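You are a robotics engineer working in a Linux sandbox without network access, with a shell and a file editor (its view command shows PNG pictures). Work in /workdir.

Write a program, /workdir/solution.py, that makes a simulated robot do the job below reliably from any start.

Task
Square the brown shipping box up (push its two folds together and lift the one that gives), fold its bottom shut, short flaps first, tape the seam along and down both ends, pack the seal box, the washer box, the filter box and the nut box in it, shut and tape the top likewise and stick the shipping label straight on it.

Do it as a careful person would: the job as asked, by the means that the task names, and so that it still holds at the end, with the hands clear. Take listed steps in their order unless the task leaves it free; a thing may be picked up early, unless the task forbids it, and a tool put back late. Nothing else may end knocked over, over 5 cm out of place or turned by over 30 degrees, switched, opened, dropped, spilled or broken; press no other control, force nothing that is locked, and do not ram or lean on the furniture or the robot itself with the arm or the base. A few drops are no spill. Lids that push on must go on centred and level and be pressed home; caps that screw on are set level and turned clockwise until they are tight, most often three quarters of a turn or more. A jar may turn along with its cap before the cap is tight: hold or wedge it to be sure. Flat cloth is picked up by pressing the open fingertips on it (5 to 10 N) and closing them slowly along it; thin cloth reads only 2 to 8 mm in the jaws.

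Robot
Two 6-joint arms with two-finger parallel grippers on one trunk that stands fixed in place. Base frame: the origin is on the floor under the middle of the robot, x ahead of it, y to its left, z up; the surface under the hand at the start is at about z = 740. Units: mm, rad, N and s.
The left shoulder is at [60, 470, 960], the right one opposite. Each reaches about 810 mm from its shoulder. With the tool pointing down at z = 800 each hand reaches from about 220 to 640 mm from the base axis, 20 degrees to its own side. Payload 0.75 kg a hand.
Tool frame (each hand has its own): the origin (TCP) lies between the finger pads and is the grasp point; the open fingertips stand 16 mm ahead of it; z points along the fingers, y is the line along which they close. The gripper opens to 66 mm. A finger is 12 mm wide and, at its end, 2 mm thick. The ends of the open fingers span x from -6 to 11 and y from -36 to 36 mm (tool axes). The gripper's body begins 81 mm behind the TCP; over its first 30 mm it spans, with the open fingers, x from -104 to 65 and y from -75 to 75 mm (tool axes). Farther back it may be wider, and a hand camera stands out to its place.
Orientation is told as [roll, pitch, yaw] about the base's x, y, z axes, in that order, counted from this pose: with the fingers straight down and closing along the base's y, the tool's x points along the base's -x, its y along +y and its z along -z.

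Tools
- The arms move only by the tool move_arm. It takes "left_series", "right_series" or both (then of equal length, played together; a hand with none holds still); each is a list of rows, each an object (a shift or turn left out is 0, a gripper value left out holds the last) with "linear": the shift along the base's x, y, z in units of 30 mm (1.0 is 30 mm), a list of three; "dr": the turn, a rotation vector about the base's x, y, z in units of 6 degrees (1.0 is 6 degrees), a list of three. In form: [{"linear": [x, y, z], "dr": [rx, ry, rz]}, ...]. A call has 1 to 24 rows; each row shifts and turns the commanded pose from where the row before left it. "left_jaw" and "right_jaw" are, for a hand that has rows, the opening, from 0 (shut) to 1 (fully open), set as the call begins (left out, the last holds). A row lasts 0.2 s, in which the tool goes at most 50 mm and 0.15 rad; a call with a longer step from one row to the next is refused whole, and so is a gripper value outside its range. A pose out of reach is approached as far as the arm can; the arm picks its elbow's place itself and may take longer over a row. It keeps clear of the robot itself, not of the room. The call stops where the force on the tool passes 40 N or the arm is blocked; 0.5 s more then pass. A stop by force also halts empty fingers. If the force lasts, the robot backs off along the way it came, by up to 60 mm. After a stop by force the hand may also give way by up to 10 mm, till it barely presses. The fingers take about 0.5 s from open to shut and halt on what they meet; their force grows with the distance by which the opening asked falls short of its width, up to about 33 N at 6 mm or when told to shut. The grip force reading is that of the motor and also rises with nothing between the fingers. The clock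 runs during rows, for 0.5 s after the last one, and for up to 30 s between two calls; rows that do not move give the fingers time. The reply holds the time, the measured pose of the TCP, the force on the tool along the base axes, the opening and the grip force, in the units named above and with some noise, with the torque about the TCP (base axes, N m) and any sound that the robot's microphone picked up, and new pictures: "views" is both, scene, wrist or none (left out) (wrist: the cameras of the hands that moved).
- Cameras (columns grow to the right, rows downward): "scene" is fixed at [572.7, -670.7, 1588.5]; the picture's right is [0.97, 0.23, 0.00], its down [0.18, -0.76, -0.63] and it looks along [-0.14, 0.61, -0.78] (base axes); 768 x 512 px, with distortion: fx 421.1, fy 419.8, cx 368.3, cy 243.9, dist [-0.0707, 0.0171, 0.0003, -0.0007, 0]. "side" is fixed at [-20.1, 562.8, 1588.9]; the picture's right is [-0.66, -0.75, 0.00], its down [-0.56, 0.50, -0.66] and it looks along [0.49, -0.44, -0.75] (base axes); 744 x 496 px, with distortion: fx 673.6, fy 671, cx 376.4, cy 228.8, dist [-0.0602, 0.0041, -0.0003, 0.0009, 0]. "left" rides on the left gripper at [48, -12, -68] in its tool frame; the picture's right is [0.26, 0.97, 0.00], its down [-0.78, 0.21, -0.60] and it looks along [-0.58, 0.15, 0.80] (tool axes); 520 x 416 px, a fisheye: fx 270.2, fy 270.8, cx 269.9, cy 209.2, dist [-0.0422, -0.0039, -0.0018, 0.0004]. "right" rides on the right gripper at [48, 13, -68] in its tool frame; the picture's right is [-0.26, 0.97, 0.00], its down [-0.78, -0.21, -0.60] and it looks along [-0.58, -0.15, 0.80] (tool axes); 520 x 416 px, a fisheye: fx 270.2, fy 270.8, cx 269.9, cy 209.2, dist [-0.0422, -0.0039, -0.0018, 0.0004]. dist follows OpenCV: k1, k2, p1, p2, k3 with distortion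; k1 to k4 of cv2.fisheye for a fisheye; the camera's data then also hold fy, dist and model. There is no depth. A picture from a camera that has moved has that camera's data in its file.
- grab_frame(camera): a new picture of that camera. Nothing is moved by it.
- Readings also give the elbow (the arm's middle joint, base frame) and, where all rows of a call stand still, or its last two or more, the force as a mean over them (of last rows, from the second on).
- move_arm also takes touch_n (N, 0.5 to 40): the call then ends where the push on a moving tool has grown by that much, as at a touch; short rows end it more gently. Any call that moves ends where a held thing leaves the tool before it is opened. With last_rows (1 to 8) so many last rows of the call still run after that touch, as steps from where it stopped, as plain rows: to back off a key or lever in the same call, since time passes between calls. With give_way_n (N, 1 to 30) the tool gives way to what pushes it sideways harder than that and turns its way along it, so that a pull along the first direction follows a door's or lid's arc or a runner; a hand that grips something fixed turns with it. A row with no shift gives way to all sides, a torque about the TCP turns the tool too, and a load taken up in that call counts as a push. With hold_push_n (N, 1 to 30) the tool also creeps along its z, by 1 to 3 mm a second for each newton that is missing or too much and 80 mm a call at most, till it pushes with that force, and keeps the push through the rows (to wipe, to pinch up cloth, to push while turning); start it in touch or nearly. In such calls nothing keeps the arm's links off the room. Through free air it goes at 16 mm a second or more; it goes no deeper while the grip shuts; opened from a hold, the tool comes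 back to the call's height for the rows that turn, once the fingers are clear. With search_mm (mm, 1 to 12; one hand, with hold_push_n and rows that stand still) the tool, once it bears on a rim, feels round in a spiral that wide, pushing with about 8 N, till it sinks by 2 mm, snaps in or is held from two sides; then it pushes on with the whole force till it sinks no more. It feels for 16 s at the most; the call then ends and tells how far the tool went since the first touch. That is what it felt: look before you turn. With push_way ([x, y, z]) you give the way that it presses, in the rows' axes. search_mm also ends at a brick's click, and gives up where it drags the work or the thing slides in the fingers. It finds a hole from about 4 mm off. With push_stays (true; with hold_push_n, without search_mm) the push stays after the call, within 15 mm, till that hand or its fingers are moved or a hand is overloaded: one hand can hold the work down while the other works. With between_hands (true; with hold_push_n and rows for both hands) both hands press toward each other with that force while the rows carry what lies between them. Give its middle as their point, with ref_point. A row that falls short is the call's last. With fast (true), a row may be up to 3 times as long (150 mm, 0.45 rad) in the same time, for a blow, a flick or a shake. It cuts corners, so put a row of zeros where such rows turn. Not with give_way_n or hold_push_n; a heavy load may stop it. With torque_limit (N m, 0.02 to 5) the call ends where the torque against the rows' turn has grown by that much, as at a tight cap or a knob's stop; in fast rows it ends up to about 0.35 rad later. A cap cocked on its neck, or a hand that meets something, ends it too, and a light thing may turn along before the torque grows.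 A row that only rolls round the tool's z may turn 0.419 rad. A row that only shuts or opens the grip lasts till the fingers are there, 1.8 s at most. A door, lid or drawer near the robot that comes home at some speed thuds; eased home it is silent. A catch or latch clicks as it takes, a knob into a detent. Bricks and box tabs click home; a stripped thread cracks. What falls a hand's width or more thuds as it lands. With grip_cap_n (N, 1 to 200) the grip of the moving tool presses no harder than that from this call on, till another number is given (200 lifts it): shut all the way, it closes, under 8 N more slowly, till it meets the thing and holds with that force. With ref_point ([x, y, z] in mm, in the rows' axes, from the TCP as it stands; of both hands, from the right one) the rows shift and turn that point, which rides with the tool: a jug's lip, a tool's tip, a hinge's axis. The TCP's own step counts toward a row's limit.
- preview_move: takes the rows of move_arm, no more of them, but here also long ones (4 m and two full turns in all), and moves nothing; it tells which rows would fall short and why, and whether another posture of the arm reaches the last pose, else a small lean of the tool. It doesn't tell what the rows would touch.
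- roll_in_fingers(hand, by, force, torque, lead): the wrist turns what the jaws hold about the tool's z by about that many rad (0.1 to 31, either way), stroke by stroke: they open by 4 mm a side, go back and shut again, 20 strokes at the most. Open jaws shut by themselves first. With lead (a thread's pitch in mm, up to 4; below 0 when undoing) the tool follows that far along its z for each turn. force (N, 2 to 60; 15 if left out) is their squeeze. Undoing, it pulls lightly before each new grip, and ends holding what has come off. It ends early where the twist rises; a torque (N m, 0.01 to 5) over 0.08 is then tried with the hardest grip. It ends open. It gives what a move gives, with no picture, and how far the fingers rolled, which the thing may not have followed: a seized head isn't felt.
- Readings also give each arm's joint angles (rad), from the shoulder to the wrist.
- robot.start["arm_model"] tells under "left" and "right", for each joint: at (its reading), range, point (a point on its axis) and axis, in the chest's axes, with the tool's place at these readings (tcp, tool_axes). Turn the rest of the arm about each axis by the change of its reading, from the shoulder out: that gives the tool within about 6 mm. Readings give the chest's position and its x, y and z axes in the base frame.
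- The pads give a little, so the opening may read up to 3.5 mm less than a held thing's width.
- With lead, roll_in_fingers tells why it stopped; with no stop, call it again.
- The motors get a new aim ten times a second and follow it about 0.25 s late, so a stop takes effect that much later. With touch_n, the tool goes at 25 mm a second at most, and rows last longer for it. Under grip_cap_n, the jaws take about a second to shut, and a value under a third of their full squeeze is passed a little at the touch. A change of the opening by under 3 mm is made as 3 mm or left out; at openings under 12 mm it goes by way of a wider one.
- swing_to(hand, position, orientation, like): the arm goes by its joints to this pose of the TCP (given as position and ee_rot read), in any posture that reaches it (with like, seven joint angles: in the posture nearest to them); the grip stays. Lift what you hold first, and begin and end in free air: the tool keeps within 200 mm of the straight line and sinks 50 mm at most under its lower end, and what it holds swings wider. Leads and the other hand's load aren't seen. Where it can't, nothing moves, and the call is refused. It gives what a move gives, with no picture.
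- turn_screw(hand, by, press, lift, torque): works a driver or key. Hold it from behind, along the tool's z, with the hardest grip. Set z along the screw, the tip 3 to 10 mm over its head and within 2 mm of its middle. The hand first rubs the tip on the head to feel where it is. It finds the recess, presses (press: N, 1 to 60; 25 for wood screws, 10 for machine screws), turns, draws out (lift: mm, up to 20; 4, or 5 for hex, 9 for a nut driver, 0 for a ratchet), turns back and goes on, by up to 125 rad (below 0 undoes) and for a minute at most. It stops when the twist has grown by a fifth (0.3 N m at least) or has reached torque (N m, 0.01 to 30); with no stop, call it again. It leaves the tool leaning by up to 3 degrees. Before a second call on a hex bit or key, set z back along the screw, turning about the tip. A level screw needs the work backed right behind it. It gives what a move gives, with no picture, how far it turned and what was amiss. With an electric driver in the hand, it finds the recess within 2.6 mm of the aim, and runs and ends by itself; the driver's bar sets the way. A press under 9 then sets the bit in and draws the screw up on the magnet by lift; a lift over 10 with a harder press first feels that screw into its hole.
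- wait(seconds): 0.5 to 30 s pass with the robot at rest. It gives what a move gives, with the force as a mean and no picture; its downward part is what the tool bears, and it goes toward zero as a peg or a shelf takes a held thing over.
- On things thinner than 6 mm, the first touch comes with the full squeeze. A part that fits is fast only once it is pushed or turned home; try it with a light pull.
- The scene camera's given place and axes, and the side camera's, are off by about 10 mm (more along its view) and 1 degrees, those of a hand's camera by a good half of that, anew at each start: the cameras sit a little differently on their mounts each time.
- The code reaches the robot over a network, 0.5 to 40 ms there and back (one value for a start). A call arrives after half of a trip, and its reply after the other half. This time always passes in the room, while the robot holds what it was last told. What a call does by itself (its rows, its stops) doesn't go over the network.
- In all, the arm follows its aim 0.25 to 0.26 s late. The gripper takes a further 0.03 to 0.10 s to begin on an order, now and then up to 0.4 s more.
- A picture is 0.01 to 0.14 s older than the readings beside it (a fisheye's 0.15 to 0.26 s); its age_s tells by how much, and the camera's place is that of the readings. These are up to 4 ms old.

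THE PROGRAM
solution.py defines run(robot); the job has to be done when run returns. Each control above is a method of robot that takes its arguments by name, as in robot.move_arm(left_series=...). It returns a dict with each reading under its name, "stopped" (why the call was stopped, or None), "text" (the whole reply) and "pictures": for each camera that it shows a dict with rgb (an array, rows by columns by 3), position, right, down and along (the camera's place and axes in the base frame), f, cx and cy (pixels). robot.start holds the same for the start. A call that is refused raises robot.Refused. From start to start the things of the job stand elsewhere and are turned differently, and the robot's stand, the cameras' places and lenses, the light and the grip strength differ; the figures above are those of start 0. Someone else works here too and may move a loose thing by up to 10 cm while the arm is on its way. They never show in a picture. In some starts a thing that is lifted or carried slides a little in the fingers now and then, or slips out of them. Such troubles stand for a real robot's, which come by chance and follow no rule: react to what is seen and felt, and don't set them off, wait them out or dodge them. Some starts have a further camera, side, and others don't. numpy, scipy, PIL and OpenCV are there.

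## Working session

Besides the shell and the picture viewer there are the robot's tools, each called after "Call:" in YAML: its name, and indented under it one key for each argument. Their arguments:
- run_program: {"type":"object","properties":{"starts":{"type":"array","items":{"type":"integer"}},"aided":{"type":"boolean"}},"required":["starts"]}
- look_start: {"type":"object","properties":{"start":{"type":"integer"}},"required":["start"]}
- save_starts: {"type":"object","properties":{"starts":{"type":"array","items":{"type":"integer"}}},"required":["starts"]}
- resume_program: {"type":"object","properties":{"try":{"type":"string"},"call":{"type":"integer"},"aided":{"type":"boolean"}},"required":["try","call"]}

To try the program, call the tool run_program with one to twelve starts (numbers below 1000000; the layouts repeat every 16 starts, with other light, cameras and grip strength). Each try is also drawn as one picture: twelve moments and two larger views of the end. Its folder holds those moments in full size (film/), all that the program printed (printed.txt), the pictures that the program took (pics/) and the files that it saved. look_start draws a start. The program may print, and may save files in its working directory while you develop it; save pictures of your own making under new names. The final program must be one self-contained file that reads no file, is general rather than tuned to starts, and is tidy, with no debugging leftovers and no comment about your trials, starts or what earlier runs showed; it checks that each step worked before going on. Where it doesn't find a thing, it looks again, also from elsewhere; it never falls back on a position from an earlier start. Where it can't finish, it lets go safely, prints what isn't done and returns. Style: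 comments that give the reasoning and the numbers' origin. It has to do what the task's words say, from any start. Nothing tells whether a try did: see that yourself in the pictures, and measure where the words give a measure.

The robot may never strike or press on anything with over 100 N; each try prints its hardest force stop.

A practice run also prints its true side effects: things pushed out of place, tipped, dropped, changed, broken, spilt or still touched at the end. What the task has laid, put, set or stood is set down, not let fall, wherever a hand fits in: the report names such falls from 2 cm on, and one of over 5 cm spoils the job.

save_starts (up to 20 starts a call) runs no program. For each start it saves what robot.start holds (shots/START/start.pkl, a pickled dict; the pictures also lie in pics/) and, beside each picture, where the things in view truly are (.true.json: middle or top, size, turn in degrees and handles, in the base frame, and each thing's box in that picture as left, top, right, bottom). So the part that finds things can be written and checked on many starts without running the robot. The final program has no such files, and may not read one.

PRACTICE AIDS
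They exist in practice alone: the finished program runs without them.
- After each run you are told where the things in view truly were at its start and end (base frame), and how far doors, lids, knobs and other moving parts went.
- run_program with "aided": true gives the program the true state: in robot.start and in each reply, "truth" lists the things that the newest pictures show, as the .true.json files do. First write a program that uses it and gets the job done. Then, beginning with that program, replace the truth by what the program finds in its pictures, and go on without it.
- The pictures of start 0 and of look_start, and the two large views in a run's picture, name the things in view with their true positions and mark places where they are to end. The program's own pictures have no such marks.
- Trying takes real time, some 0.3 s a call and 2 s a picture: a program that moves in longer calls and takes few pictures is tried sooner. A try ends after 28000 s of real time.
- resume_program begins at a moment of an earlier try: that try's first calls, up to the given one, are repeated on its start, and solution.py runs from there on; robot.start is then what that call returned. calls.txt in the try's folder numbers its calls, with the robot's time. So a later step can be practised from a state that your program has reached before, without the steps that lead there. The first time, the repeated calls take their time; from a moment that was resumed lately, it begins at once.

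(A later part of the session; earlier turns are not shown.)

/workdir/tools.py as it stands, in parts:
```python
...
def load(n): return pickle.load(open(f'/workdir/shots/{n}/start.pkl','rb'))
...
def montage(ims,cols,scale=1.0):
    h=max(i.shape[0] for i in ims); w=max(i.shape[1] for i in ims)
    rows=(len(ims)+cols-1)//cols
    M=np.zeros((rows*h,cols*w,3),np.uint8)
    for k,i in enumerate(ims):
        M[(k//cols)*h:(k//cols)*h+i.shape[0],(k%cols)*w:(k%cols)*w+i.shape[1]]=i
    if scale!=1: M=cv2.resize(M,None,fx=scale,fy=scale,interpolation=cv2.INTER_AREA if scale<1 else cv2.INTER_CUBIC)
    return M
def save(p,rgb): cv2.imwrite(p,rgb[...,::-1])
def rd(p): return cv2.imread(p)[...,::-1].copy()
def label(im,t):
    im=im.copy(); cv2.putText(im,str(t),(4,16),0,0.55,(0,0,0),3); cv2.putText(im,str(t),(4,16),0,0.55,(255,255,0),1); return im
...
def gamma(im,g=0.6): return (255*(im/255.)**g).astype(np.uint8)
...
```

```bash
cd /workdir; cat runs/021_start4/solution.py; echo ------; cat runs/024_start4/solution.py; echo -----; cat exp2.py
```

```text
import sys
sys.path.insert(0,'/workdir')
from dev import *
def run(robot):
    rig=Rig(robot)
    def frame():
        b=things(rig.reply)['brown shipping box']; return Pose([b['centre'][0],b['centre'][1],0],turn(Z,b['yaw']+90)), b['yaw']+90
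    R0=tool_axes(heading(-50,62),heading(40)); l0=vec(3,0,16)
    rig.travel(left=tip_pose([400,-15,800],R0,l0))
    rig.move(left=tip_pose([400,-15,715],R0,l0),step=6,touch_n=8)
    rig.move(left=rig.aim['left'].shifted(-4*Z),step=4)
    rig.move(left=rig.aim['left'].shifted(vec(52,-5,0)),step=8)
    rig.move(left=rig.aim['left'].shifted(60*Z)); rig.anchor('left')
    robot.grab_frame(camera='side'); rig.move(left=rig.aim['left'].shifted(10*Z)); rep(rig,'free',{'left':l0})
    F,a0=frame()
    RL,lL=spat(a0-15,49,1,0); lL=vec(2,-2,16); RR,lR=spat(a0+95,58,1)
    tl=lambda: rig.pose('left')@lL
    tr=lambda: rig.pose('right')@lR
    L={'left':lL}; Rr={'right':lR}; B={**L,**Rr}
    PL=lambda *p: tip_pose(F@vec(*p),RL,lL)
    PR=lambda *p: tip_pose(F@vec(*p),RR,lR)
    rig.travel(left=PL(-138,-10,850),right=PR(-70,-272,850),jaws={'left':0})
    rig.reach(left=PL(-138,-10,765),right=PR(-70,-272,765))
    rig.move(left=PL(-138,-10,715),step=4,touch_n=8); zl=tl()[2]; rep(rig,'touch',B)
    rig.anchor('left')
    rig.move(right=PR(-70,-272,715),step=4,touch_n=8); zr=tr()[2]
    rig.anchor('right')
    rig.reach(left=PL(-138,-10,zl+12),right=PR(-70,-272,zr+12));
    for x in (-132,-125):
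        rig.reach(left=PL(x,-10,zl+5),within=1.5,step=5); rep(rig,'fwd',L)
    rig.move(left=rig.aim['left'].shifted(vec(2,0,-11)),step=4); rep(rig,'press',L)
    F,a0=frame()
    for y in (-266,-257):
        rig.reach(right=PR(-70,y,zr+3),within=1.5,step=5); rep(rig,'in',Rr)
    def arc(th,closed=False):
        a=np.radians(th); r=np.interp(th,[0,30,80],[145,144,138]); x=np.interp(th,[10,60],[-70,-40])
        R,l=spat(a0+95,np.interp(th,[10,50],[58,47]),1)
        if closed: l=vec(2,-2,16); r=125
        return tip_pose(F@vec(x,-110-r*np.cos(a)-3*np.sin(a),zr+2+r*np.sin(a)-3*np.cos(a)*(th>90)),R,l)
    def go(a,b,c=False): rig.move(right=[arc(t,c) for t in np.linspace(a,b,int(abs(a-b)/8)+2)[1:]],step=12); rep(rig,'to %d'%b,Rr)
    go(0,30); go(30,60); go(60,90)
    robot.grab_frame(camera='side')
    save_state(rig,'up',zl=zl,zr=zr,F=(F.p,F.R),a0=a0)
    go(90,110)
    rig.reply=robot.wait(seconds=25)
    rig.move(right=arc(90)); rig.move(right=rig.aim['right'].shifted(vec(0,-110,30)),step=12); rep(rig,'out',Rr)
    rig.move(right=arc(35,True).shifted(vec(0,-40,30)),jaws={'right':0}); rig.move(right=arc(35,True))
    go(35,130,True); go(130,40,True)
    go(40,130,True); rig.reply=robot.wait(seconds=20); go(130,40,True)
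    robot.grab_frame(camera='side');robot.grab_frame(camera='scene')
    save_state(rig,zl=zl,zr=zr,F=(F.p,F.R),a0=a0)
------
import sys
sys.path.insert(0,'/workdir')
from exp2 import *
def run(robot):
    rig=Rig(robot)
    B=true_box(rig)
    G=pinch_local(25,25,25,-1); G.p[0]-=153.5/2*np.cos(np.radians(B.shear))
    boxes=standup_boxes(B)
    rig.travel(left=(B@G@Pose([0,0,-70])).shifted(20*Z),jaws={'left':66})
    rig.reach(left=B@G@Pose([0,0,-60])); rig.reach(left=B@G,step=15); st(rig,'near',['left'])
    robot.grab_frame(camera='left')
    rig.move(jaws={'left':0},rest=4); st(rig,'grip',['left']); true_box(rig)
    rig.move(left=boxes[1]@G,step=10); st(rig,'lift',['left']); true_box(rig)
    rig.move(left=[b@G for b in boxes[2:6]],step=20); st(rig,'half',['left']); true_box(rig)
    rig.move(left=[b@G for b in boxes[6:-1]],step=20); st(rig,'up',['left']); true_box(rig)
    save_state(rig,'held')
    rig.move(left=boxes[-1]@G,step=8,rest=2); st(rig,'down',['left']); true_box(rig)
    rig.move(jaws={'left':50},rest=3)
    rig.move(left=rig.aim['left']@Pose([0,0,-70]),step=20); st(rig,'off',['left'])
    B=true_box(rig)
    save_state(rig,'stood')
-----
from exp1 import *
def pinch_local(lean=35,along=20,depth=35,flip=1):
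    a=np.radians(lean)
    return Pose([along,76.75,-127+depth],tool_axes(vec(-np.sin(a),0,np.cos(a)),-flip*Y))
def standup_boxes(B,clear=12,n=10):
    yaw0=np.degrees(np.arctan2(B.R[1,0],B.R[0,0]))
    boxes=[B]
    for s in np.linspace(0,1,n):
        R=turn(Z,s*(SPOT_YAW+180-yaw0))@B.R@turn(X,90*s)
        z=TABLE+clear+127*abs(R[2,2])+78.5*abs(R[2,1])
        p=B.p[:2]+(SPOT-B.p[:2])*min(1,1.5*s); boxes.append(Pose([p[0],p[1],z],R))
    boxes.append(boxes[-1].shifted(-clear*Z))
    return boxes
if __name__=='__main__':
  for y in (-20,50,130):
    B=Pose([470,y,818.5],np.column_stack([Y,Z,X]))
    for lean in (25,35,45):
      for flip in (1,-1):
        G=pinch_local(lean,flip=flip)
        print(y,lean,flip,check('left',[B@G@Pose([0,0,-70])]+[b@G for b in standup_boxes(B)]))
def pad_short(T,h,a,r,w=44):
    al=np.degrees(np.arctan2(T.R[1,0],T.R[0,0])); o=-SIDE[h]*X
    dip=np.interp(a,[0,45,90,134,150],[68,62,62,70,76])
    R=hand_axes(al if h=='left' else al+180,dip,-90*SIDE[h])
    if h=='right': R=turn(T.R[:,0],15)@R
    s=np.sign(R[:,1]@(T.R@o)); b=np.radians(a); n=np.cos(b)*o+np.sin(b)*Z
    return tip_pose(T@(111.75*o-5.75*Z+r*(np.cos(b)*Z-np.sin(b)*o)+2.5*n),R,(2,s*(w/2+0.5),16))
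if __name__=='__main__':
  for z in (919.75,845.5):
    T=Pose([*SPOT,z],turn(Z,SPOT_YAW))
    for h in HANDS: print(check(h,[pad_short(T,h,a,np.interp(a,[60,100,134],[58,42,34])) for a in range(-15,135,10)]), f1(pad_short(T,h,0,58).R[:,2]*100))
def long_pose(T,h,a,x=0,r=None):
    al=np.degrees(np.arctan2(T.R[1,0],T.R[0,0])); o=SIDE[h]*Y
    R=hand_axes(al+10,60) if h=="left" else hand_axes(al+112,54)
    return flap_pose(T,o,76.75*o-1.75*Z,x*X,a,r or np.interp(a,[30,90],[54,44]),R)
def straddle(T,a,x=-82,dip=63,sink=0):
    al=np.degrees(np.arctan2(T.R[1,0],T.R[0,0])); b=np.radians(a); R=hand_axes(al,dip)
    return tip_pose(T@(vec(x,76.75-43*np.sin(b),-1.75+43*np.cos(b))+(3.5-sink)*vec(0,np.cos(b),np.sin(b))),R,(2,33.75,16))
if __name__=='__main__':
  for z in (919.75,845.5):
    T=Pose([*SPOT,z],turn(Z,SPOT_YAW))
    for x in (0,20):
      for h in HANDS: print(check(h,[long_pose(T,h,a,x) for a in range(-15,95,15)]))
      print('gap',[round(gap(hull(long_pose(T,'left',a,x),0),hull(long_pose(T,'right',a,x),0))) for a in (45,70,90)],[round(gap(hull(straddle(T,a)),hull(long_pose(T,'right',90,x),0))) for a in (30,60,90)])
    print(check('left',[straddle(T,a) for a in (20,60,90)]))
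def az_of(T): return np.degrees(np.arctan2(T.R[1,0],T.R[0,0]))
def far_pose(T,a,x=-40,sink=0): return flap_pose(T,Y,76.75*Y-1.75*Z,x*X,a,np.interp(a,[30,90],[60,42]),hand_axes(az_of(T)+5,63),sink)
def near_pose(T,a,sink=0): return flap_pose(T,-Y,-76.75*Y-1.75*Z,np.interp(a,[35,85],[-35,30])*X,a,np.interp(a,[30,90],[62,44]),hand_axes(az_of(T)+np.interp(a,[35,85],[100,112]),56),sink)
def back_stop(T,d=0,x=-40):
    R=hand_axes(az_of(T)+90,60); return touching(T@vec(x,-78.5+d,-16),-T.R[:,1],R,0)
def far_pose(T,a,x=-10,sink=0): return flap_pose(T,Y,76.75*Y-1.75*Z,x*X,a,np.interp(a,[30,90],[60,46]),hand_axes(az_of(T)+5,61),sink)
def near_pose(T,a,sink=0): return flap_pose(T,-Y,-76.75*Y-1.75*Z,15*X,a,np.interp(a,[30,90],[60,46]),hand_axes(az_of(T)+103,56),sink)
def back_stop(T,d=0,x=-10):
    R=hand_axes(az_of(T)+90,57); return touching(T@vec(x,-78.5+d,-16),-T.R[:,1],R,0)
def far_stop(T,d=0): return touching(T@vec(15,78.5+4-d,-15),T.R[:,1],hand_axes(az_of(T),58),0)
XF=-20
def far_pose(T,a,sink=0): return flap_pose(T,Y,76.75*Y-1.75*Z,XF*X,a,np.interp(a,[30,90],[62,48]),hand_axes(az_of(T)+5,61),sink)
def near_pose(T,a,sink=0): return flap_pose(T,-Y,-76.75*Y-1.75*Z,XF*X,a,np.interp(a,[30,90],[62,48]),hand_axes(az_of(T)+95,56),sink)
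def back_stop(T,d=0): return touching(T@vec(XF,-78.5+d,-16),-T.R[:,1],hand_axes(az_of(T)+90,57),0)
def far_pinch(T): return Pose(T@vec(XF-3,76.75,50),hand_axes(az_of(T),68))
def both_down(T,z,x=-82): return tip_pose(T@vec(x,0,z+2.7),hand_axes(az_of(T),63),(2,0,16))
```

```bash
cd /workdir; cat exp3.py; echo -----; cat exp4.py; echo ----; cat exp5.py; for r in 051 052 056 057 059 060 061 064; do echo "---- $r"; cat runs/${r}_start4/solution.py; done
```

```text
from exp2 import *
# gun frame: origin at the roller's centre, x=u (away from the handle), y=v, z=w
def grip_local(delta=90,flip=1,back=197,deep=-10):
    d=np.radians(delta); z=vec(np.cos(d),0,-np.sin(d))
    return Pose([-back,33,deep],tool_axes(z,-flip*Y))
def gun_at(T,x,z,tau,y=0):
    t=np.radians(tau); u=vec(np.sin(t),0,-np.cos(t)); w=-Y
    return T@Pose([x,y,z],np.column_stack([u,np.cross(w,u),w]))
def stroke(T,tend=55):
    return [gun_at(T,*p) for p in [(150,-55,0),(125,-55,0),(125,0,0),(113,12,0),(50,12,0),(0,12,0),(-50,12,10),(-113,12,tend-10),(-125,0,tend),(-125,-40,tend),(-125,-75,tend),(-125,-75,30)]]
if __name__=='__main__':
  for flip in (1,-1):
    for delta in (80,90,100,110):
      G=grip_local(delta,flip); print('flip',flip,'delta',delta,f1(G.R[:,0]))
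      print('  pick',check('right',[Pose([x+141,y-50,775],turn(Z,a))@G for x in (399,503) for y in (-233,-425) for a in (-5,5)]))
      for bent in (-1,1):
        print('  ',bent,check('right',[g@G for z in (919.75,845.5) for g in stroke(Pose([*SPOT,z],turn(Z,SPOT_YAW)))],bent))
def true_gun(rig):
    g=things(rig.reply)['red tape gun']; return Pose(g['centre'],turn(Z,g['yaw']))@Pose([141.5,-50.5,0])
def gun_err(rig,G):
    g=things(rig.reply).get('red tape gun')
    if not g: return 'gun unseen'
    I=(rig.pose('right')@G.inv()).inv()
    return 'gun ctr off %s handle off %s tilt %s'%(f1(I@g['centre']-vec(-141.5,50.5,0)),f1(I@g['handles'][0]-vec(-234.5,33.5,0)),g['tilt'])
GUN=np.array([(u,v,w) for u,v in [(12,0),(0,-12),(-10,24),(-51,60),(-103,113),(-156,60),(-103,8),(-295,23),(-295,43),(-66,98),(-141,98)] for w in (-29,29)],float)
def true_grip(rig):
    """tool pose in the gun's frame, from the truth"""
    g=things(rig.reply).get('red tape gun'); H=rig.pose('right')
    if not g: return None
    c,h=vec(*g['centre']),vec(*g['handles'][0])
    R=Rotation.align_vectors([unit(c-h),-H.R[:,1]],[unit(vec(93,17,0)),Y],weights=[100,1])[0].as_matrix()
    K=Pose(c-R@vec(-141.5,50.5,0),R); G=K.inv()@H
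    P('   grip p',f1(G.p),'delta %.1f'%np.degrees(np.arctan2(-G.R[2,2],G.R[0,2])),'twist %.1f'%np.degrees(np.arcsin(G.R[1,2])),'w %.1f'%rig.width('right'))
    return G
def jpath(hand,poses,n=10,bent=1):
    q=[joints_for(hand,p,bent)[0] for p in poses]
    return [forward(hand,a+(b-a)*s)[0] for a,b in zip(q,q[1:]) for s in np.linspace(0,1,n)]
def gun_pose(rig):
    g=things(rig.reply).get('red tape gun'); H=rig.pose('right')
    if not g: return None
    c,h=vec(*g['centre']),vec(*g['handles'][0])
    R=Rotation.align_vectors([unit(c-h),-H.R[:,1]],[unit(vec(93,17,0)),Y],weights=[100,1])[0].as_matrix()
    return Pose(c-R@vec(-141.5,50.5,0),R)
def gunlog(rig,T,G,tag=''):
    K=gun_pose(rig); H=rig.pose('right'); Ti=T.inv(); b=things(rig.reply)
    s='%s cmd %s read %s'%(tag,f0((Ti@rig.aim['right']@G.inv()).p),f0((Ti@H@G.inv()).p))
    if K:
        k=Ti@K; g=K.inv()@H
        s+=' true %s tau %.0f lean %.0f dl %.0f tw %.0f'%(f0(k.p),np.degrees(np.arctan2(k.R[0,0],-k.R[2,0])),np.degrees(np.arcsin(k.R[1,0])),np.degrees(np.arctan2(-g.R[2,2],g.R[0,2])),np.degrees(np.arcsin(g.R[1,2])))
    s+=' F%s w%.1f'%(f0(T.R.T@rig.force('right')),rig.width('right'))
    s+=' '+' '.join('%s=%.0f'%(k[0]+k.split()[1][0],b[k]['now']) for k in b if k.split()[0] in('front','back') and k.endswith('flap') and b[k]['now']>10)
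    if 'inside top' in b: s+=' box '+f0(Ti@vec(*b['inside top']['centre']))
    P(s); extra(rig)
def side_hold(T,z,x=20,y=58,az=-35,dip=60):
    return tip_pose(T@vec(x,y,z),hand_axes(az_of(T)+az,dip),(2,0,16))
def gunhull(K):
    from dev import _surf
    return K@np.vstack([_surf(-156,12,-12,113,-29,29),_surf(-295,-156,23,43,-18,18)])
def side_hold(T,z,x=-40,y=62,az=-50,dip=55,roll=-60):
    return tip_pose(T@vec(x,y,z),hand_axes(az_of(T)+az,dip,roll),(2,0,16))
def gunhull(K):
    from dev import _surf
    a=np.radians(np.arange(0,360,10))
    disc=lambda u,v,r,w:np.array([(u+k*r*np.cos(t),v+k*r*np.sin(t),s) for t in a for k in (1,.7,.4) for s in np.linspace(-w,w,7)])
    return K@np.vstack([disc(-103.5,60.5,52.5,24),disc(0,0,12,27),_surf(-175,-60,0,75,-29,-26),_surf(-60,0,-5,40,-29,-26),_surf(-295,-175,23,43,-18,18)])
def armhull(hand,pose):
    q=joints_for(hand,pose)[0]; _,_,pts=forward(hand,q); s,e,w=pts[0],pts[2],pts[3]
    return np.vstack([s+(e-s)*np.linspace(0,1,20)[:,None],e+(w-e)*np.linspace(0,1,20)[:,None]])
-----
from exp3 import *
def chuck(B,s,d=20,lam=15,way=1,sq=0):
    """left: open tips on the +Y wall of the frame B (x seam, z up, at the box's middle), box rolled by 180*s about the axis"""
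    R=tool_axes(-Y,X)            # real camera (tool +x) up or down?
    if R[2,0]<0: R=tool_axes(-Y,-X)
    R=turn(Y,way*180*s)@R
    line=R[:,1]; lean=lam*np.cos(np.pi*s)
    R=turn(turn(Y,way*180*s)@X,lean)@R
    return B@touching(vec(0,HALF_W-sq,-d),Y,R,0)
def tail(B,d=20,sq=0,az=15,dip=12,roll=0):
    R=hand_axes(90+az,dip,roll)
    return B@touching(vec(0,-HALF_W+sq,-d),-Y,R,0)
if __name__=='__main__':
    B=Pose([*SPOT,866.2],turn(Z,SPOT_YAW))
    lift=lambda s:np.interp(s,[0,.01,.2,.8,.99,1],[0,30,75,75,0,-33.5])
    for way in (1,-1):
        path=[chuck(B.shifted(lift(s)*Z),s,way=way) for s in np.linspace(0,1,11)]
        print(way,check('left',path),f1(path[0].R[:,2]*100),f1(path[-1].R[:,2]*100),f0(path[5]@vec(-110,0,-120)))
        print([round(joints_for('left',p)[0][5],2) for p in path])
    for az in (0,10,18):
      for roll in (0,180):
        path=[tail(B.shifted(lift(s)*Z),az=az,roll=roll) for s in np.linspace(0,1,11)]
        print(az,roll,check('right',path),f1(path[0].R[:,0]*100))
def pivot(B,h,s,sq=0,d=38):
    """closed fingertips on a long wall, rolled by 180*s degrees"""
    if h=='left': R=hand_axes(-90,12,ROLL0[h]+180*s)
    else: R=hand_axes(90+12,12,ROLL0[h]-180*s)
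    return B@tip_pose(vec(0,SIDE[h]*(HALF_W+1-sq),-d),R,(2,0,16))
ROLL0={'left':180-20,'right':35+180}
if __name__=='__main__':
    B=Pose([*SPOT,866.2],turn(Z,SPOT_YAW))
    lift=lambda s:np.interp(s,[0,.01,.2,.7,.99,1],[0,30,90,90,40,2.5])
    for l0,r0 in ((180,35),(160,35),(200,215),(180,180),(180,145),(0,35),(0,-35)):
      ROLL0.update(left=l0,right=r0)
      for h in HANDS:
        path=[pivot(B.shifted(lift(s)*Z),h,s) for s in np.linspace(0,1,11)]
        print(ROLL0[h],check(h,path),[round(float(joints_for(h,p)[0][5]),1) for p in path[::2]],f0(path[5]@vec(-110,0,-120)))
def pivot(B,h,s,sq=0,d=30):
    """closed fingertips on a long wall, rolled by 180*s degrees"""
    R=hand_axes(-90,17,180+180*s) if h=='left' else hand_axes(90+12,12,250-180*s)
    return B@tip_pose(vec(0,SIDE[h]*(HALF_W+1-sq),-d),R,(2,0,16))
def splay(T,h,a,r=58,x=0):
    """closed fingertips on the inner face of a long flap bent outward by a"""
    o=SIDE[h]*Y; b=np.radians(a)
    R=hand_axes(az_of(T)+5,61) if h=='left' else hand_axes(az_of(T)+95,68)
    n=-np.cos(b)*o+np.sin(b)*Z
    pt=76.75*o-1.75*Z+x*X+r*(np.cos(b)*Z+np.sin(b)*o)+1.75*n
    return touching(T@pt,T.R@n,R), T.R@n
if __name__=='__main__':
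    T=Pose([*SPOT,845.5],turn(Z,SPOT_YAW))
    for x in (0,-15):
      for h in HANDS: print(check(h,[splay(T,h,a,x=x)[0] for a in range(-15,85,10)]))
      print([round(gap(hull(splay(T,'left',a,x=x)[0],0),hull(splay(T,'right',a,x=x)[0],0))) for a in (-25,-15,0,20,80)])
    print(truth_items:=[(t['name'],t['size'],t['yaw']) for t in __import__('tools').truth(4).values() if 'size' in t and 'shipping' not in t['name']])
def splay(T,h,a,r=58,x=0):
    o=SIDE[h]*Y; b=np.radians(a)
    R=hand_axes(az_of(T)-3,58) if h=='left' else hand_axes(az_of(T)+92,62)
    n=-np.cos(b)*o+np.sin(b)*Z
    pt=76.75*o-1.75*Z+x*X+r*(np.cos(b)*Z+np.sin(b)*o)+1.75*n
    return touching(T@pt,T.R@n,R), T.R@n
def slot_pose(T,sx,sy,h,lean=13):
    """(grip in the item's frame, item's pose in the slot); item's frame at its middle, x along its length"""
    G=tip_pose(vec(-14 if sx>0 else 17,0,h/2-14),hand_axes(0,69 if sx>0 else 86),(2,0,16))
    S=T@Pose([44*sx,35*sy,-105.5+7+h/2+6],turn(X,lean*sy))
    return G,S
if __name__=='__main__':
    print([round(gap(hull(splay(T,'left',a)[0],0),hull(splay(T,'right',a)[0],0))) for a in (-25,-15,0,20,80)])
    for sx in (1,-1):
        for sy in (1,-1):
            G,S=slot_pose(T,sx,sy,38); print(sx,sy,check('left',[S@G,(S@G).shifted(170*Z)]))
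def far_pinch(T,a=0):
    """a: the far flap's angle inward"""
    p=T.inv()@Pose(T@vec(XF-3,76.75,50),hand_axes(az_of(T),68 if a>-10 else 55))
    return T@p.turned(turn(X,a),vec(0,76.75,-1.75))
def flap_now(rig,T,y):
    I=things(rig.reply); up='top' if T.p[2]<880 else 'bottom'
    c=[t for k,t in I.items() if k.endswith(up+' flap') and k.split()[0] in('front','back') and (T.inv()@vec(*t['centre']))[1]*y>0]
    return c[0]['now']
if __name__=='__main__':
    for a in (-45,-30,0): print(check('left',[far_pinch(T,a),far_pinch(T,a)@Pose([0,0,-60])]))
----
from dev import *
from taping import *
def label_grip(az=40,dip=18,roll=90,x=-46,y=-24):
    return tip_pose(vec(x,y,0),hand_axes(az,dip,roll),(2,0,12))
if __name__=='__main__':
    T=Pose([386,-10,845.5],turn(Z,-27)); T=Pose([395,-28,845.5],turn(Z,-32))
    for az in (25,40,60):
      for roll in (90,-90):
        G=label_grip(az,18,roll)
        print(az,roll,f0(100*G.R[:,0]),check('right',[Pose(c)@G for c in ((439,-465,821),(475,-368,821),(486,-560,821),(543,-457,821))]),'|',check('right',[T@Pose([0,-33,z])@G for z in (5,50)]))
def label_grip(dip=20,az=40,x=-46,y=-24):
    return tip_pose(vec(x,y,0),turn(Y,dip)@hand_axes(az,0,90),(2,0,11))
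if __name__=='__main__':
    G=label_grip(); print(check('right',[Pose(c)@G for c in ((439,-465,821),(475,-368,821),(486,-560,821),(543,-457,821))]))
    for d in (10,15,20): print(check('right',[T@Pose([0,-33,z])@label_grip(d) for z in (3,50)]),cl(hull(Pose([0,-33,3])@label_grip(d),12),slabs(dict(near=90,far=90))))
---- 051
import sys
sys.path.insert(0,'/workdir')
from exp4 import *
def run(robot):
    rig=DRig(robot); S=load_state(rig,'050_start4','returned')
    B=true_box(rig); T=true_top(B); B=Pose(B.p,T.R); lag=lagger(rig,B)
    W=B.R[:,1]
    rig.travel(left=pivot(B,'left',0,-50).shifted(120*Z),right=pivot(B,'right',0,-60).shifted(170*Z),jaws={'left':0,'right':0})
    rig.move(**{h:pivot(B,h,0,-40) for h in HANDS})
    rig.reach(**{h:pivot(B,h,0,-6) for h in HANDS}); lag('near')
    trim={h:np.zeros(3) for h in HANDS}
    def go(frames,F=9,step=12):
        rig.move(**{h:[rig.loaded(h,pivot(b,h,s),(-SIDE[h]*F*W,TIP)).shifted(trim[h]) for b,s in frames] for h in HANDS},step=step)
        b,s=frames[-1]
        e={h:pivot(b,h,s)@TIP-rig.pose(h)@TIP for h in HANDS}; common=(e['left']+e['right'])@W/2
        for h in HANDS: trim[h]+=0.6*(e[h]-W*(e[h]@W)+common*W)
        lag('s %.2f'%s); P('      ',{h:f0(B.R.T@e[h]) for h in HANDS})
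    go([(B,0)],9,6)
    robot.grab_frame(camera='side')
    off=lambda s:vec(-25*np.sin(np.pi*s),0,np.interp(s,[0,.2,.7,1],[35,70,70,15]))
    for a,b in ((0,0),(0,.25),(.25,.5),(.5,.75),(.75,1)):
        go([(B.shifted(off(s)),s) for s in np.linspace(a,b,5)[1:]]); robot.grab_frame(camera='side')
    E=B.shifted((60-73.5-3)*Z)
    go([(E,1)],9,6)
    rig.move(**{h:pivot(E,h,1,-20) for h in HANDS},step=6); lag('off')
    rig.move(**{h:pivot(E,h,1,-50).shifted(60*Z) for h in HANDS}); true_box(rig)
    save_state(rig,'turned')
---- 052
import sys
sys.path.insert(0,'/workdir')
from exp4 import *
def run(robot):
    rig=DRig(robot); S=load_state(rig,'051_start4','turned')
    B=true_box(rig); T=true_top(B); lag=lagger(rig,T)
    at=lambda a:{h:splay(T,h,a)[0] for h in HANDS}
    rig.move(**{h:rig.aim[h].shifted(110*Z) for h in HANDS})
    rig.travel(**{h:p.shifted(70*Z+SIDE[h]*20*T.R[:,1]) for h,p in at(-12).items()})
    rig.reach(**{h:p.shifted(40*Z) for h,p in at(-12).items()})
    rig.reach(**at(-12),step=10); lag('in')
    def go(a,b):
        rig.move(**{h:[rig.loaded(h,splay(T,h,x)[0],(-splay(T,h,x)[1]*np.interp(x,[-5,15],[0,8]),TIP)) for x in np.linspace(a,b,4)[1:]] for h in HANDS},step=8); lag(b)
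    for a,b in ((-12,10),(10,30),(30,55),(55,80)): go(a,b)
    robot.grab_frame(camera='side')
    rig.move(**{h:[at(a)[h] for a in (70,50,30)] for h in HANDS},step=12); lag('back')
    rig.move(**{h:p.shifted(60*Z) for h,p in at(10).items()})
    B=true_box(rig); T=true_top(B)
    save_state(rig,'splayed')
    rig.move(right=rig.aim['right'].shifted(vec(-20,-170,40)))
    I=things(rig.reply)
    for name,(sx,sy) in zip(('seal box','washer box','filter box','nut box'),((1,-1),(1,1),(-1,1),(-1,-1))):
        t=I[name]; h=t['size'][2]; G,S=slot_pose(T,sx,sy,h)
        opts=[Pose(t['centre'],turn(Z,t['yaw']+k)) for k in (0,180)]
        K=max(opts,key=lambda k:min(joints_for('left',k@G)[1],60)-20*abs(joints_for('left',k@G)[0][5]))
        P(name,check('left',[K@G]))
        rig.travel(left=(K@G).shifted(120*Z),jaws={'left':66})
        rig.reach(left=(K@G).shifted(25*Z),within=1.5); rig.reach(left=K@G,step=8); st(rig,'at',['left'])
        rig.move(jaws={'left':0},rest=4,grip_cap_n=14); st(rig,'grip',['left'])
        rig.move(left=(K@G).shifted(190*Z),step=25); st(rig,'up',['left'])
        rig.travel(left=(S@G).shifted(185*Z))
        rig.reach(left=(S@G).shifted(60*Z),step=20); rig.reach(left=S@G,step=8); st(rig,'in',['left'])
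        robot.grab_frame(camera='side'); rig.reply=robot.wait(seconds=.5); t=things(rig.reply).get(name); P(t and (f0(T.inv()@vec(*t['centre'])),t['tilt']))
        rig.move(jaws={'left':rig.width('left')+9},rest=3)
        rig.move(left=(S@G).shifted(130*Z),step=20)
        true_box(rig); t=things(rig.reply).get(name); P(t and (f0(T.inv()@vec(*t['centre'])),t['tilt'],t['yaw']))
    rig.travel(left=rig.aim['left'].shifted(vec(0,200,50))); true_box(rig)
    save_state(rig,'packed')
---- 056
import sys
sys.path.insert(0,'/workdir')
from dev import *
from packing import *
def run(robot):
    rig=DRig(robot); S=load_state(rig,'052_start4','splayed')
    both=lambda T:{h:T for h in HANDS}
    T,A=true_state(rig)
    rig.move(right=rig.aim['right'].shifted(vec(-20,-170,40)))
    I=things(rig.reply)
    for n in ITEMS:
        t=I[n+' box']; K=Pose(vec(*t['centre'])+Z*ITEMS[n][2]/2,turn(Z,t['yaw']))
        g=pick_pose(K,n)
        rig.travel(left=[over_flaps(g),g.shifted(60*Z)],jaws={'left':66})
        pick_item(rig,g)
        rig.travel(left=[over_flaps(g),over_flaps(T@slot_pose(n)@item_grip(n))])
        place_item(rig,T,n)
        T2,_=true_state(rig); J=things(rig.reply)
        P([(k,f0(T2.inv()@vec(*J[k+' box']['centre'])),J[k+' box']['tilt'],round(J[k+' box']['yaw']+30)) for k in ITEMS if k+' box' in J and J[k+' box']['centre'][1]<150])
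    rig.move(jaws={'left':44},grip_cap_n=200); robot.grab_frame(camera='left')
    T,A=true_state(rig); save_state(rig,'packed'); T2=Pose([*SPOT,T.p[2]],turn(Z,SPOT_YAW))
    pinch_far_flap(rig,T,A['far']); rig.note('pinched')
    rig.reach(left=T2@pinch_pose(A['far']),step=10); leave_far_flap(rig,T2,A['far'])
    T,A=true_state(rig); save_state(rig,'placed')
    fold_short_flaps(rig,both(T),A,150)
    T,A=true_state(rig); save_state(rig,'short')
    if min(A['left'],A['right'])<80: return
    pinch_far_flap(rig,T,A['far']); rig.note('pinched')
    fold_near_flap(rig,both(T),A['near']); leave_far_flap(rig,T,A['far'])
    T,A=true_state(rig); save_state(rig,'near')
    if A['near']<30: return
    fold_far_flap(rig,both(T),A['far'])
    T,A=true_state(rig); save_state(rig,'broken')
---- 057
import sys
sys.path.insert(0,'/workdir')
from dev import *
from packing import *
def run(robot):
    rig=DRig(robot); S=load_state(rig,'056_start4','placed')
    both=lambda T:{h:T for h in HANDS}
    T,A=true_state(rig)
    fold_short_flaps(rig,both(T),A,152)
    T,A=true_state(rig); save_state(rig,'short')
    if min(A['left'],A['right'])<80: return
    pinch_far_flap(rig,T,A['far']); rig.note('pinched')
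    fold_near_flap(rig,both(T),A['near']); leave_far_flap(rig,T,A['far'])
    T,A=true_state(rig); save_state(rig,'near')
    if A['near']<30: return
    fold_far_flap(rig,both(T),A['far'])
    T,A=true_state(rig); save_state(rig,'broken')
---- 059
import sys
sys.path.insert(0,'/workdir')
from dev import *
from exp3 import true_grip
from taping import *
def run(robot):
    rig=DRig(robot); S=load_state(rig,'057_start4','broken')
    both=lambda T:{h:T for h in HANDS}
    T,A=true_state(rig)
    hold_flaps(rig,T); T,A=true_state(rig); st(rig,'held')
    rig.travel(right=(Pose([551,-365,775])@GUN_GRIP).shifted(110*Z),jaws={'right':55}); robot.grab_frame(camera='right'); rig.reply=robot.wait(seconds=0.5)
    g=things(rig.reply)['red tape gun']; K=Pose(g['centre'],turn(Z,g['yaw']))@Pose([141.5,-50.5,0])
    rig.travel(right=(K@GUN_GRIP).shifted(110*Z),jaws={'right':55})
    robot.grab_frame(camera='right')
    take_gun(rig,K)
    rig.travel(right=[(K@GUN_GRIP).shifted(110*Z),T@gun_at(175,30,0)@GUN_GRIP])
    for c in ('scene','side','left','right'): robot.grab_frame(camera=c)
    rig.reply=robot.wait(seconds=0.5); G=true_grip(rig); rig.anchor('right')
    save_state(rig,'staged',T=(T.p,T.R),K=(K.p,K.R),G=(G.p,G.R))
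    lay_tape(rig,both(T),G)
    rig.move(right=T@gun_at(-60,75,10,-60)@G,left=rig.aim['left'].shifted(vec(-20,40,80)),step=20); extra(rig)
    rig.travel(right=[T@gun_at(140,60,0,-100)@G,(K@GUN_GRIP).shifted(110*Z)])
    rig.reach(right=(K@GUN_GRIP).shifted(50*Z)); rig.reach(right=(K@GUN_GRIP).shifted(2*Z),step=8)
    rig.move(jaws={'right':45},rest=3); rig.move(right=rig.aim['right'].shifted(80*Z))
    T,A=true_state(rig); P(things(rig.reply).get('red tape gun')); P(things(rig.reply).get('shipping label'))
    robot.grab_frame(camera='left')
    save_state(rig,'taped')
---- 060
import sys
sys.path.insert(0,'/workdir')
from dev import *
from exp3 import true_grip
from taping import *
def run(robot):
    rig=DRig(robot); S=load_state(rig,'059_start4','staged'); T=L=Pose(*S['T']); grip=Pose(*S['G'])
    robot.grab_frame(camera='side'); robot.grab_frame(camera='left')
    rig.reach(right=T @ gun_at(148, -57, 0) @ grip); extra(rig)
    def go(ps,cam=None):
        for p in ps:
            roll(rig,T,grip,[p])
            if cam: robot.grab_frame(camera=cam)
    robot.grab_frame(camera='side')
    go([(110, -57, 0), (78, -57, 0),(78,-46,0),(78, -35, 0, -3), (90, -15, 0, -4)],'side')
    go([(100, 8, 0, -4), (98, 14, 5, -4),(85, -6, 10, -8), (40, -6, 15, -10), (-10, -6, 20, -10)]); robot.grab_frame(camera='side')
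    rig.move(left=L @ straddle(25, -95), step=8)
    rig.anchor('left')
    rig.move(left=L @ side_hold(30), jaws={'left': 0})
    rig.reach(left=L @ side_hold(15))
    rig.move(left=rig.loaded('left', L @ side_hold(0), (-9 * Z, TIP)), step=6); true_box(rig)
    go([(-50, -8, 25, -10), (-95, -8, 35, -10), (-125, -6, 45, -10)])
    save_state(rig,'edge',**S)
    go([(-147, 2, 53, -8), (-147, -10, 53, -8),(-115, -10, 53, -8), (-88, -10, 53, -8), (-88, -45, 53, -8),(-88,-64,53,-8), (-150, -64, 45, -8),(-160, -20, 35),(-160, 30, 30), (-160, 75, 25)],'scene')
    true_box(rig)
---- 061
import sys
sys.path.insert(0,'/workdir')
from dev import *
from taping import *
def run(robot):
    rig=DRig(robot); S=pickle.load(open('/workdir/runs/060_start4/edge.pkl','rb'))['more']; T=Pose(*S['T']); G=Pose(*S['G']); K=Pose(*S['K'])
    rig.move(right=T@gun_at(-60,75,10,-60)@G,left=rig.aim['left'].shifted(vec(-20,40,80)),step=20); extra(rig)
    rig.travel(right=[T@gun_at(140,60,0,-100)@G,(K@GUN_GRIP).shifted(110*Z)])
    rig.reach(right=(K@GUN_GRIP).shifted(50*Z)); rig.reach(right=(K@GUN_GRIP).shifted(2*Z),step=8)
    rig.move(jaws={'right':45},rest=3); rig.move(right=rig.aim['right'].shifted(80*Z))
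    T,A=true_state(rig)
    p=look_pose('left',T@vec(-113,0,-10),190,-30,70); P(check('left',[p]))
    rig.travel(left=p,jaws={'left':66}); robot.grab_frame(camera='left'); robot.grab_frame(camera='scene'); robot.grab_frame(camera='side')
    save_state(rig,'taped')
---- 064
import sys
sys.path.insert(0,'/workdir')
from exp5 import *
def run(robot):
    rig=DRig(robot); load_state(rig,'061_start4','taped'); rig.anchor(*HANDS)
    T,A=true_state(rig); Lb=Pose([450,-450,821]); G=label_grip(22,55,-46,-26)
    def see(tag,cams=('scene','side')):
        for c in cams: robot.grab_frame(camera=c)
        rig.reply=robot.wait(seconds=0.5); t=things(rig.reply).get('shipping label'); st(rig,tag,['right']); P('    ',t and (f0(T.inv()@vec(*t['centre'])),t['yaw'],t['tilt'],t['foot_top_z']))
    p=(Lb@G).shifted(4*Z); back=p@Pose([0,0,-45])
    rig.move(right=rig.aim['right'].shifted(60*Z))
    rig.travel(right=back.shifted(90*Z),left=look_pose('left',T@vec(0,-30,0),200,-70,90),jaws={'right':30})
    rig.reach(right=back)
    rig.reach(right=p,step=10); see('at',())
    rig.move(jaws={'right':0},rest=4); see('shut',())
    rig.move(right=[p.shifted(vec(0,0,45)),p.shifted(vec(-20,0,130))],step=12); see('up',('scene',))
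    at=lambda x,z:T@Pose([x,-33,z])@G
    rig.travel(right=at(14,105)); rig.reach(right=at(14,70)); see('over',('left','scene','side'))
    save_state(rig,'over',T=(T.p,T.R))
    rig.reach(right=at(13,50),step=6); see('50',('left',))
    rig.reach(right=at(2,20),step=6); see('20',('left',))
    save_state(rig,'down',T=(T.p,T.R))
    rig.move(jaws={'right':12},rest=3); see('open',('left',))
    rig.move(right=at(2,20).shifted(T.R@vec(-5,-30,5)),step=6); see('out',('left',))
    rig.move(right=at(2,20).shifted(T.R@vec(0,-90,60)),step=12); see('out',('left','scene','side'))
    save_state(rig,'laid',T=(T.p,T.R))
```

```bash
cd /workdir; cat exp1.py; cat py last show.py; cat runs/021_start4/log.txt | cut -c1-170 | head -70; ls shots; cat shots/0/pics/000_scene.true.json | python3 -c "
import json,sys
for t in json.load(sys.stdin)['things']: print({k:v for k,v in t.items() if k not in ('box',)})" | cut -c1-260
```

```text
from dev import *
PREF={'left':heading(-88,22),'right':heading(92,22)}
def standup_paths(B):
    end=Pose([*SPOT,TABLE+127],turn(Z,SPOT_YAW+90)@np.column_stack([Y,X,-Z]))
    yaw0=np.degrees(np.arctan2(B.R[1,0],B.R[0,0]))
    boxes=[B,B.shifted(15*Z)]
    for s in np.linspace(0,1,10)[1:]:
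        R=turn(Z,s*(SPOT_YAW+180-yaw0))@B.R@turn(X,90*s)
        z=TABLE+15+127*abs(R[2,2])+78.5*abs(R[2,1])
        p=B.p+(end.p-B.p)*min(1,1.5*s); boxes.append(Pose([p[0],p[1],z],R))
    boxes.append(boxes[-1].shifted(-17*Z))
    pose=lambda h,b,sq:clamp_pose(b,SIDE[h],(25,-12),Z,PREF[h],sq,SIDE[h])
    return boxes,pose
def short_paths(T):
    ways={}
    al=np.degrees(np.arctan2(T.R[1,0],T.R[0,0]))
    for h in HANDS:
        o=-SIDE[h]*X; way=[]
        for a in (-25,0,15,30,45,60,75,90,105,120,134):
            R=hand_axes(al,np.interp(a,[0,90],[58,66])) if h=='left' else hand_axes(al+np.interp(a,[30,100],[160,178]),np.interp(a,[0,100],[50,62]))
            way.append(flap_pose(T,o,111.75*o-5.75*Z,0,a,np.interp(a,[45,134],[52,30]),R))
        ways[h]=way
    return ways
def long_paths(T):
    ways={}
    al=np.degrees(np.arctan2(T.R[1,0],T.R[0,0]))
    for h in HANDS:
        o=SIDE[h]*Y; R=hand_axes(al-20,56) if h=='left' else hand_axes(al+98,58)
        ways[h]=[flap_pose(T,o,76.75*o-1.75*Z,0,a,np.interp(a,[30,90],[52,42]),R) for a in (-25,0,15,30,45,60,75,90)]
    return ways
if __name__=='__main__':
    B=Pose([465,45,818.5],np.column_stack([Y,Z,X]))
    boxes,pose=standup_paths(B)
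    for h in HANDS: print(check(h,[pose(h,b,10) for b in boxes]), f1(pose(h,B,0).R[:,0]))
    print(boxes[-1].R)
    for z in (919.75,845.5):
        T=Pose([*SPOT,z],turn(Z,SPOT_YAW))
        for f in (short_paths,long_paths):
            for h,w in f(T).items(): print(z,f.__name__,check(h,w))
#!/bin/bash
cd /workdir; PYTHONPATH=/workdir:/workdir/src:$PYTHONPATH exec python3 "$@"
#!/bin/bash
# newest run dir(s)
cd /workdir/runs; n=$(ls | tail -1 | cut -d_ -f1); for d in ${n}_*; do echo "== $d  ($(wc -l < $d/calls.txt) calls)"; cat $d/log.txt 2>/dev/null | sed 's/ L \[[^]]*\]//; s/ n [0-9]* res [0-9.]*//; s/-0\.0,/0,/g; s/\b0\.0,/0,/g' | cut -c1-${W:-200} | tail -${1:-200}; done
import sys,glob,json
from tools import *
# usage: show.py run cam idxs(comma, negative ok) [crop x0,y0,x1,y1] [scale] [cols]
run=glob.glob('/workdir/runs/'+sys.argv[1]+'*')[0] if '_' not in sys.argv[1] else '/workdir/runs/'+sys.argv[1]
fs=sorted(glob.glob(run+'/pics/*_%s.png'%sys.argv[2]),key=lambda f:int(f.split('/')[-1].split('_')[0]))
idx=range(len(fs)) if sys.argv[3]=='all' else [int(i) for i in sys.argv[3].split(',')]
ims=[]
for i in idx:
    im=rd(fs[i])
    if len(sys.argv)>4 and sys.argv[4]!='-':
        x0,y0,x1,y1=map(int,sys.argv[4].split(',')); im=im[y0:y1,x0:x1]
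    s=float(sys.argv[5]) if len(sys.argv)>5 else 1
    if s!=1: im=cv2.resize(im,None,fx=s,fy=s,interpolation=cv2.INTER_CUBIC if s>1 else cv2.INTER_AREA)
    ims.append(label(gamma(im,0.8),fs[i].split('/')[-1][:-4]))
cols=int(sys.argv[6]) if len(sys.argv)>6 else max(1,min(len(ims),1400//ims[0].shape[1]))
save('/workdir/tmp/v.png',montage(ims,cols))
free L [445.3 -15.8 816.1] F[-1 0 -5]
      [459.0, 42.0, 742.0] -96.0 0 bw=178 lw=2
touch L [319.1 45.3 739.0] F[-0 0 -0] R [358.5 -221.3 764.6] F[-2 -1 0]
   >> stopped in row 9 (left hand): the force on the tool changed by as much as was asked; the commanded pose now lies on the row's line, as far along as the tool got
      [459.0, 42.0, 742.0] -96.0 0 bw=178 lw=2
fwd L [326.6 45.5 743.5] F[-0 -0 2]
      [462.0, 41.0, 742.0] -97.0 0 bw=178 lw=2
fwd L [334.0 44.8 743.9] F[-3 3 4]
      [466.0, 40.0, 742.0] -98.0 0 bw=178 lw=2
press L [337.1 40.4 741.9] F[-5 8 14]
      [469.0, 37.0, 742.0] -97.0 0 bw=178 lw=2
in R [366.7 -217.9 745.6] F[1 0 -3]
      [470.0, 37.0, 742.0] -97.0 0 bw=178 lw=2
in R [367.7 -211.0 744.9] F[-5 -5 3]
      [470.0, 37.0, 742.0] -97.0 0 bw=178 lw=2
to 30 R [382.7 -191.8 810.4] F[-2 -3 -6]
      [474.0, 43.0, 742.0] -95.0 0 bw=152 lw=28
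to 60 R [406.3 -140.5 860.8] F[-8 -6 -0]
      [478.0, 52.0, 742.0] -91.0 0 fb=-1 bw=125 lw=55
to 90 R [418.5 -70.9 874.7] F[-7 -8 1]
      [478.0, 52.0, 742.0] -91.0 0 fb=-1 bw=94 lw=86
to 110 R [425.3 -23.8 867.6] F[-8 -9 1]
      [478.0, 52.0, 742.0] -91.0 0 bw=73 lw=107
out R [417.3 -177.3 908.6] F[8 5 -2]
      [478.0, 52.0, 742.0] -91.0 0 bw=122 lw=58
to 130 R [426.9 -13.4 815.6] F[-9 -10 3]
      [478.0, 52.0, 742.0] -91.0 0 bw=51 lw=129
to 40 R [391.7 -184.4 801.3] F[6 5 -3]
      [478.0, 52.0, 742.0] -91.0 0 bw=110 lw=70
to 130 R [425.6 -13.1 815.7] F[-8 -8 4]
      [478.0, 52.0, 742.0] -91.0 0 bb=-1 bw=51 lw=129
to 40 R [390.2 -186.1 801.5] F[7 4 -4]
      [479.0, 52.0, 742.0] -91.0 0 bb=-1 bw=95 lw=85
0
1
10
11
12
13
14
15
2
3
4
5
6
7
8
9
{'name': 'brown shipping box', 'centre': [438.0, 69.0, 742.0], 'size': [220.0, 101.0, 4.0], 'yaw': -101.0, 'tilt': 0, 'foot_top_z': [740.0, 743.0]}
{'name': 'seal box', 'centre': [442.0, 400.0, 764.0], 'size': [75.0, 56.0, 36.0], 'yaw': -44.0, 'tilt': 0, 'foot_top_z': [746.0, 782.0]}
{'name': 'brown shipping box inside', 'top': [394.0, 78.0, 818.0], 'size': [208.0, 138.0], 'yaw': -101.0}
{'name': 'washer box', 'centre': [513.0, 470.0, 766.0], 'size': [80.0, 50.0, 40.0], 'yaw': -49.0, 'tilt': 0, 'foot_top_z': [746.0, 786.0]}
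{'name': 'filter box', 'centre': [533.0, 307.0, 763.0], 'size': [70.0, 45.0, 34.0], 'yaw': -47.0, 'tilt': 0, 'foot_top_z': [746.0, 780.0]}
{'name': 'nut box', 'centre': [604.0, 377.0, 765.0], 'size': [80.0, 52.0, 38.0], 'yaw': -43.0, 'tilt': 0, 'foot_top_z': [746.0, 784.0]}
{'name': 'shipping label', 'centre': [439.0, -465.0, 821.0], 'size': [76.0, 114.0, 0.0], 'yaw': -94.0, 'tilt': 0, 'foot_top_z': [820.0, 822.0]}
{'name': 'order board', 'centre': [519.0, 392.0, 743.0], 'size': [200.0, 300.0, 6.0], 'yaw': -136.0, 'tilt': 0, 'foot_top_z': [740.0, 746.0]}
{'name': 'brown shipping box back bottom flap', 'centre': [321.0, -60.0, 751.0], 'handles': [[285.0, -89.0, 751.0]], 'moves': 'turns', 'axis': [-0.2, -0.98, 0.0], 'pivot': [359.0, -68.0, 751.0], 'now': 0.0, 'shut_open': [90.0, 0.0]}
{'name': 'brown shipping box back wall', 'centre': [408.0, -78.0, 751.0], 'moves': 'turns', 'axis': [-0.98, 0.2, 0.0], 'pivot': [386.0, -186.0, 749.0], 'now': 178.0, 'shut_open': [90.0, 0.0]}
{'name': 'brown shipping box front bottom flap', 'centre': [351.0, 87.0, 742.0], 'handles': [[329.0, 128.0, 742.0]], 'moves': 'turns', 'axis': [0.2, 0.98, 0.0], 'pivot': [388.0, 79.0, 742.0], 'now': 0.0, 'shut_open': [90.0, 0.0]}
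{'name': 'brown shipping box right wall', 'centre': [401.0, -113.0, 744.0], 'moves': 'turns', 'axis': [-0.98, 0.2, 0.0], 'pivot': [416.0, -39.0, 743.0], 'now': 2.0, 'shut_open': [90.0, 0.0]}
{'name': 'brown shipping box left bottom flap', 'centre': [362.0, 120.0, 748.0], 'handles': [[328.0, 103.0, 749.0]], 'moves': 'turns', 'axis': [-0.2, -0.98, 0.03], 'pivot': [399.0, 113.0, 748.0], 'now': 0.0, 'shut_open': [90.0, 0.0]}
{'name': 'brown shipping box left wall', 'centre': [445.0, 103.0, 748.0], 'moves': 'turns', 'axis': [-0.98, 0.2, 0.0], 'pivot': [430.0, 30.0, 749.0], 'now': 2.0, 'shut_open': [90.0, 0.0]}
{'name': 'brown shipping box back top flap', 'centre': [495.0, -96.0, 751.0], 'handles': [[524.0, -101.0, 751.0]], 'moves': 'turns', 'axis': [0.2, 0.98, 0.0], 'pivot': [458.0, -88.0, 751.0], 'now': 0.0, 'shut_open': [90.0, 0.0]}
{'name': 'brown shipping box left top flap', 'centre': [528.0, 87.0, 748.0], 'handles': [[557.0, 81.0, 748.0]], 'moves': 'turns', 'axis': [0.2, 0.98, -0.03], 'pivot': [491.0, 94.0, 748.0], 'now': 0.0, 'shut_open': [90.0, 0.0]}
```

View /workdir/start0/pics/000_scene.png

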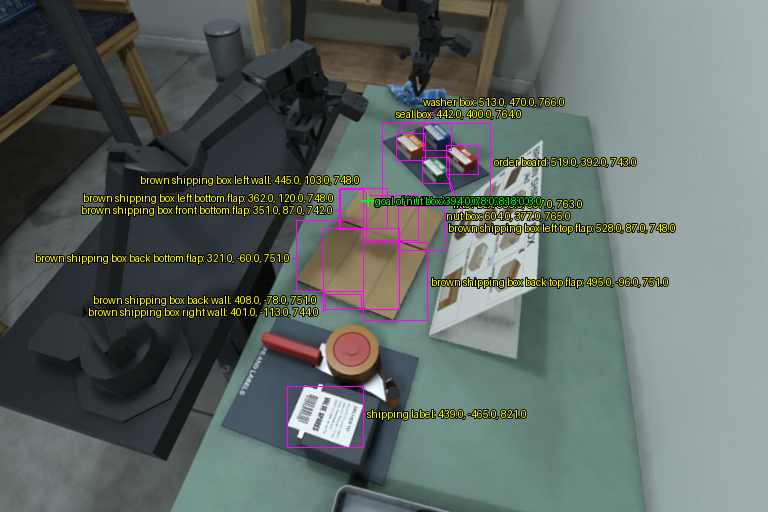

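```bash
cd /workdir; ls runs/059_start4/pics | grep png | tr '\n' ' '; ls runs/060_start4/pics | grep png | tr '\n' ' '; ./py -c "
from tools import *
import glob
R='/workdir/runs/059_start4/pics/'
r=sorted(glob.glob(R+'*_right.png'));l=sorted(glob.glob(R+'*_left.png'))
print(r,l)
save('tmp/v.png',montage([label(gamma(rd(f),.8),f[-14:]) for f in (r[-2],r[-1],l[-2])],3))
"
```

```text
531_side.png 532_scene.png 539_side.png 540_scene.png 543_right.png 546_right.png 555_scene.png 556_side.png 557_left.png 558_right.png 598_side.png 599_scene.png 601_left.png 561_side.png 562_left.png 565_side.png 567_side.png 569_side.png 572_side.png 574_side.png 576_side.png 582_side.png 588_side.png 589_scene.png 595_scene.png 597_scene.png 599_scene.png 601_scene.png 603_scene.png 605_scene.png 607_scene.png 609_scene.png 611_scene.png 613_scene.png 614_side.png 615_scene.png ['/workdir/runs/059_start4/pics/543_right.png', '/workdir/runs/059_start4/pics/546_right.png', '/workdir/runs/059_start4/pics/558_right.png'] ['/workdir/runs/059_start4/pics/557_left.png', '/workdir/runs/059_start4/pics/601_left.png']
```

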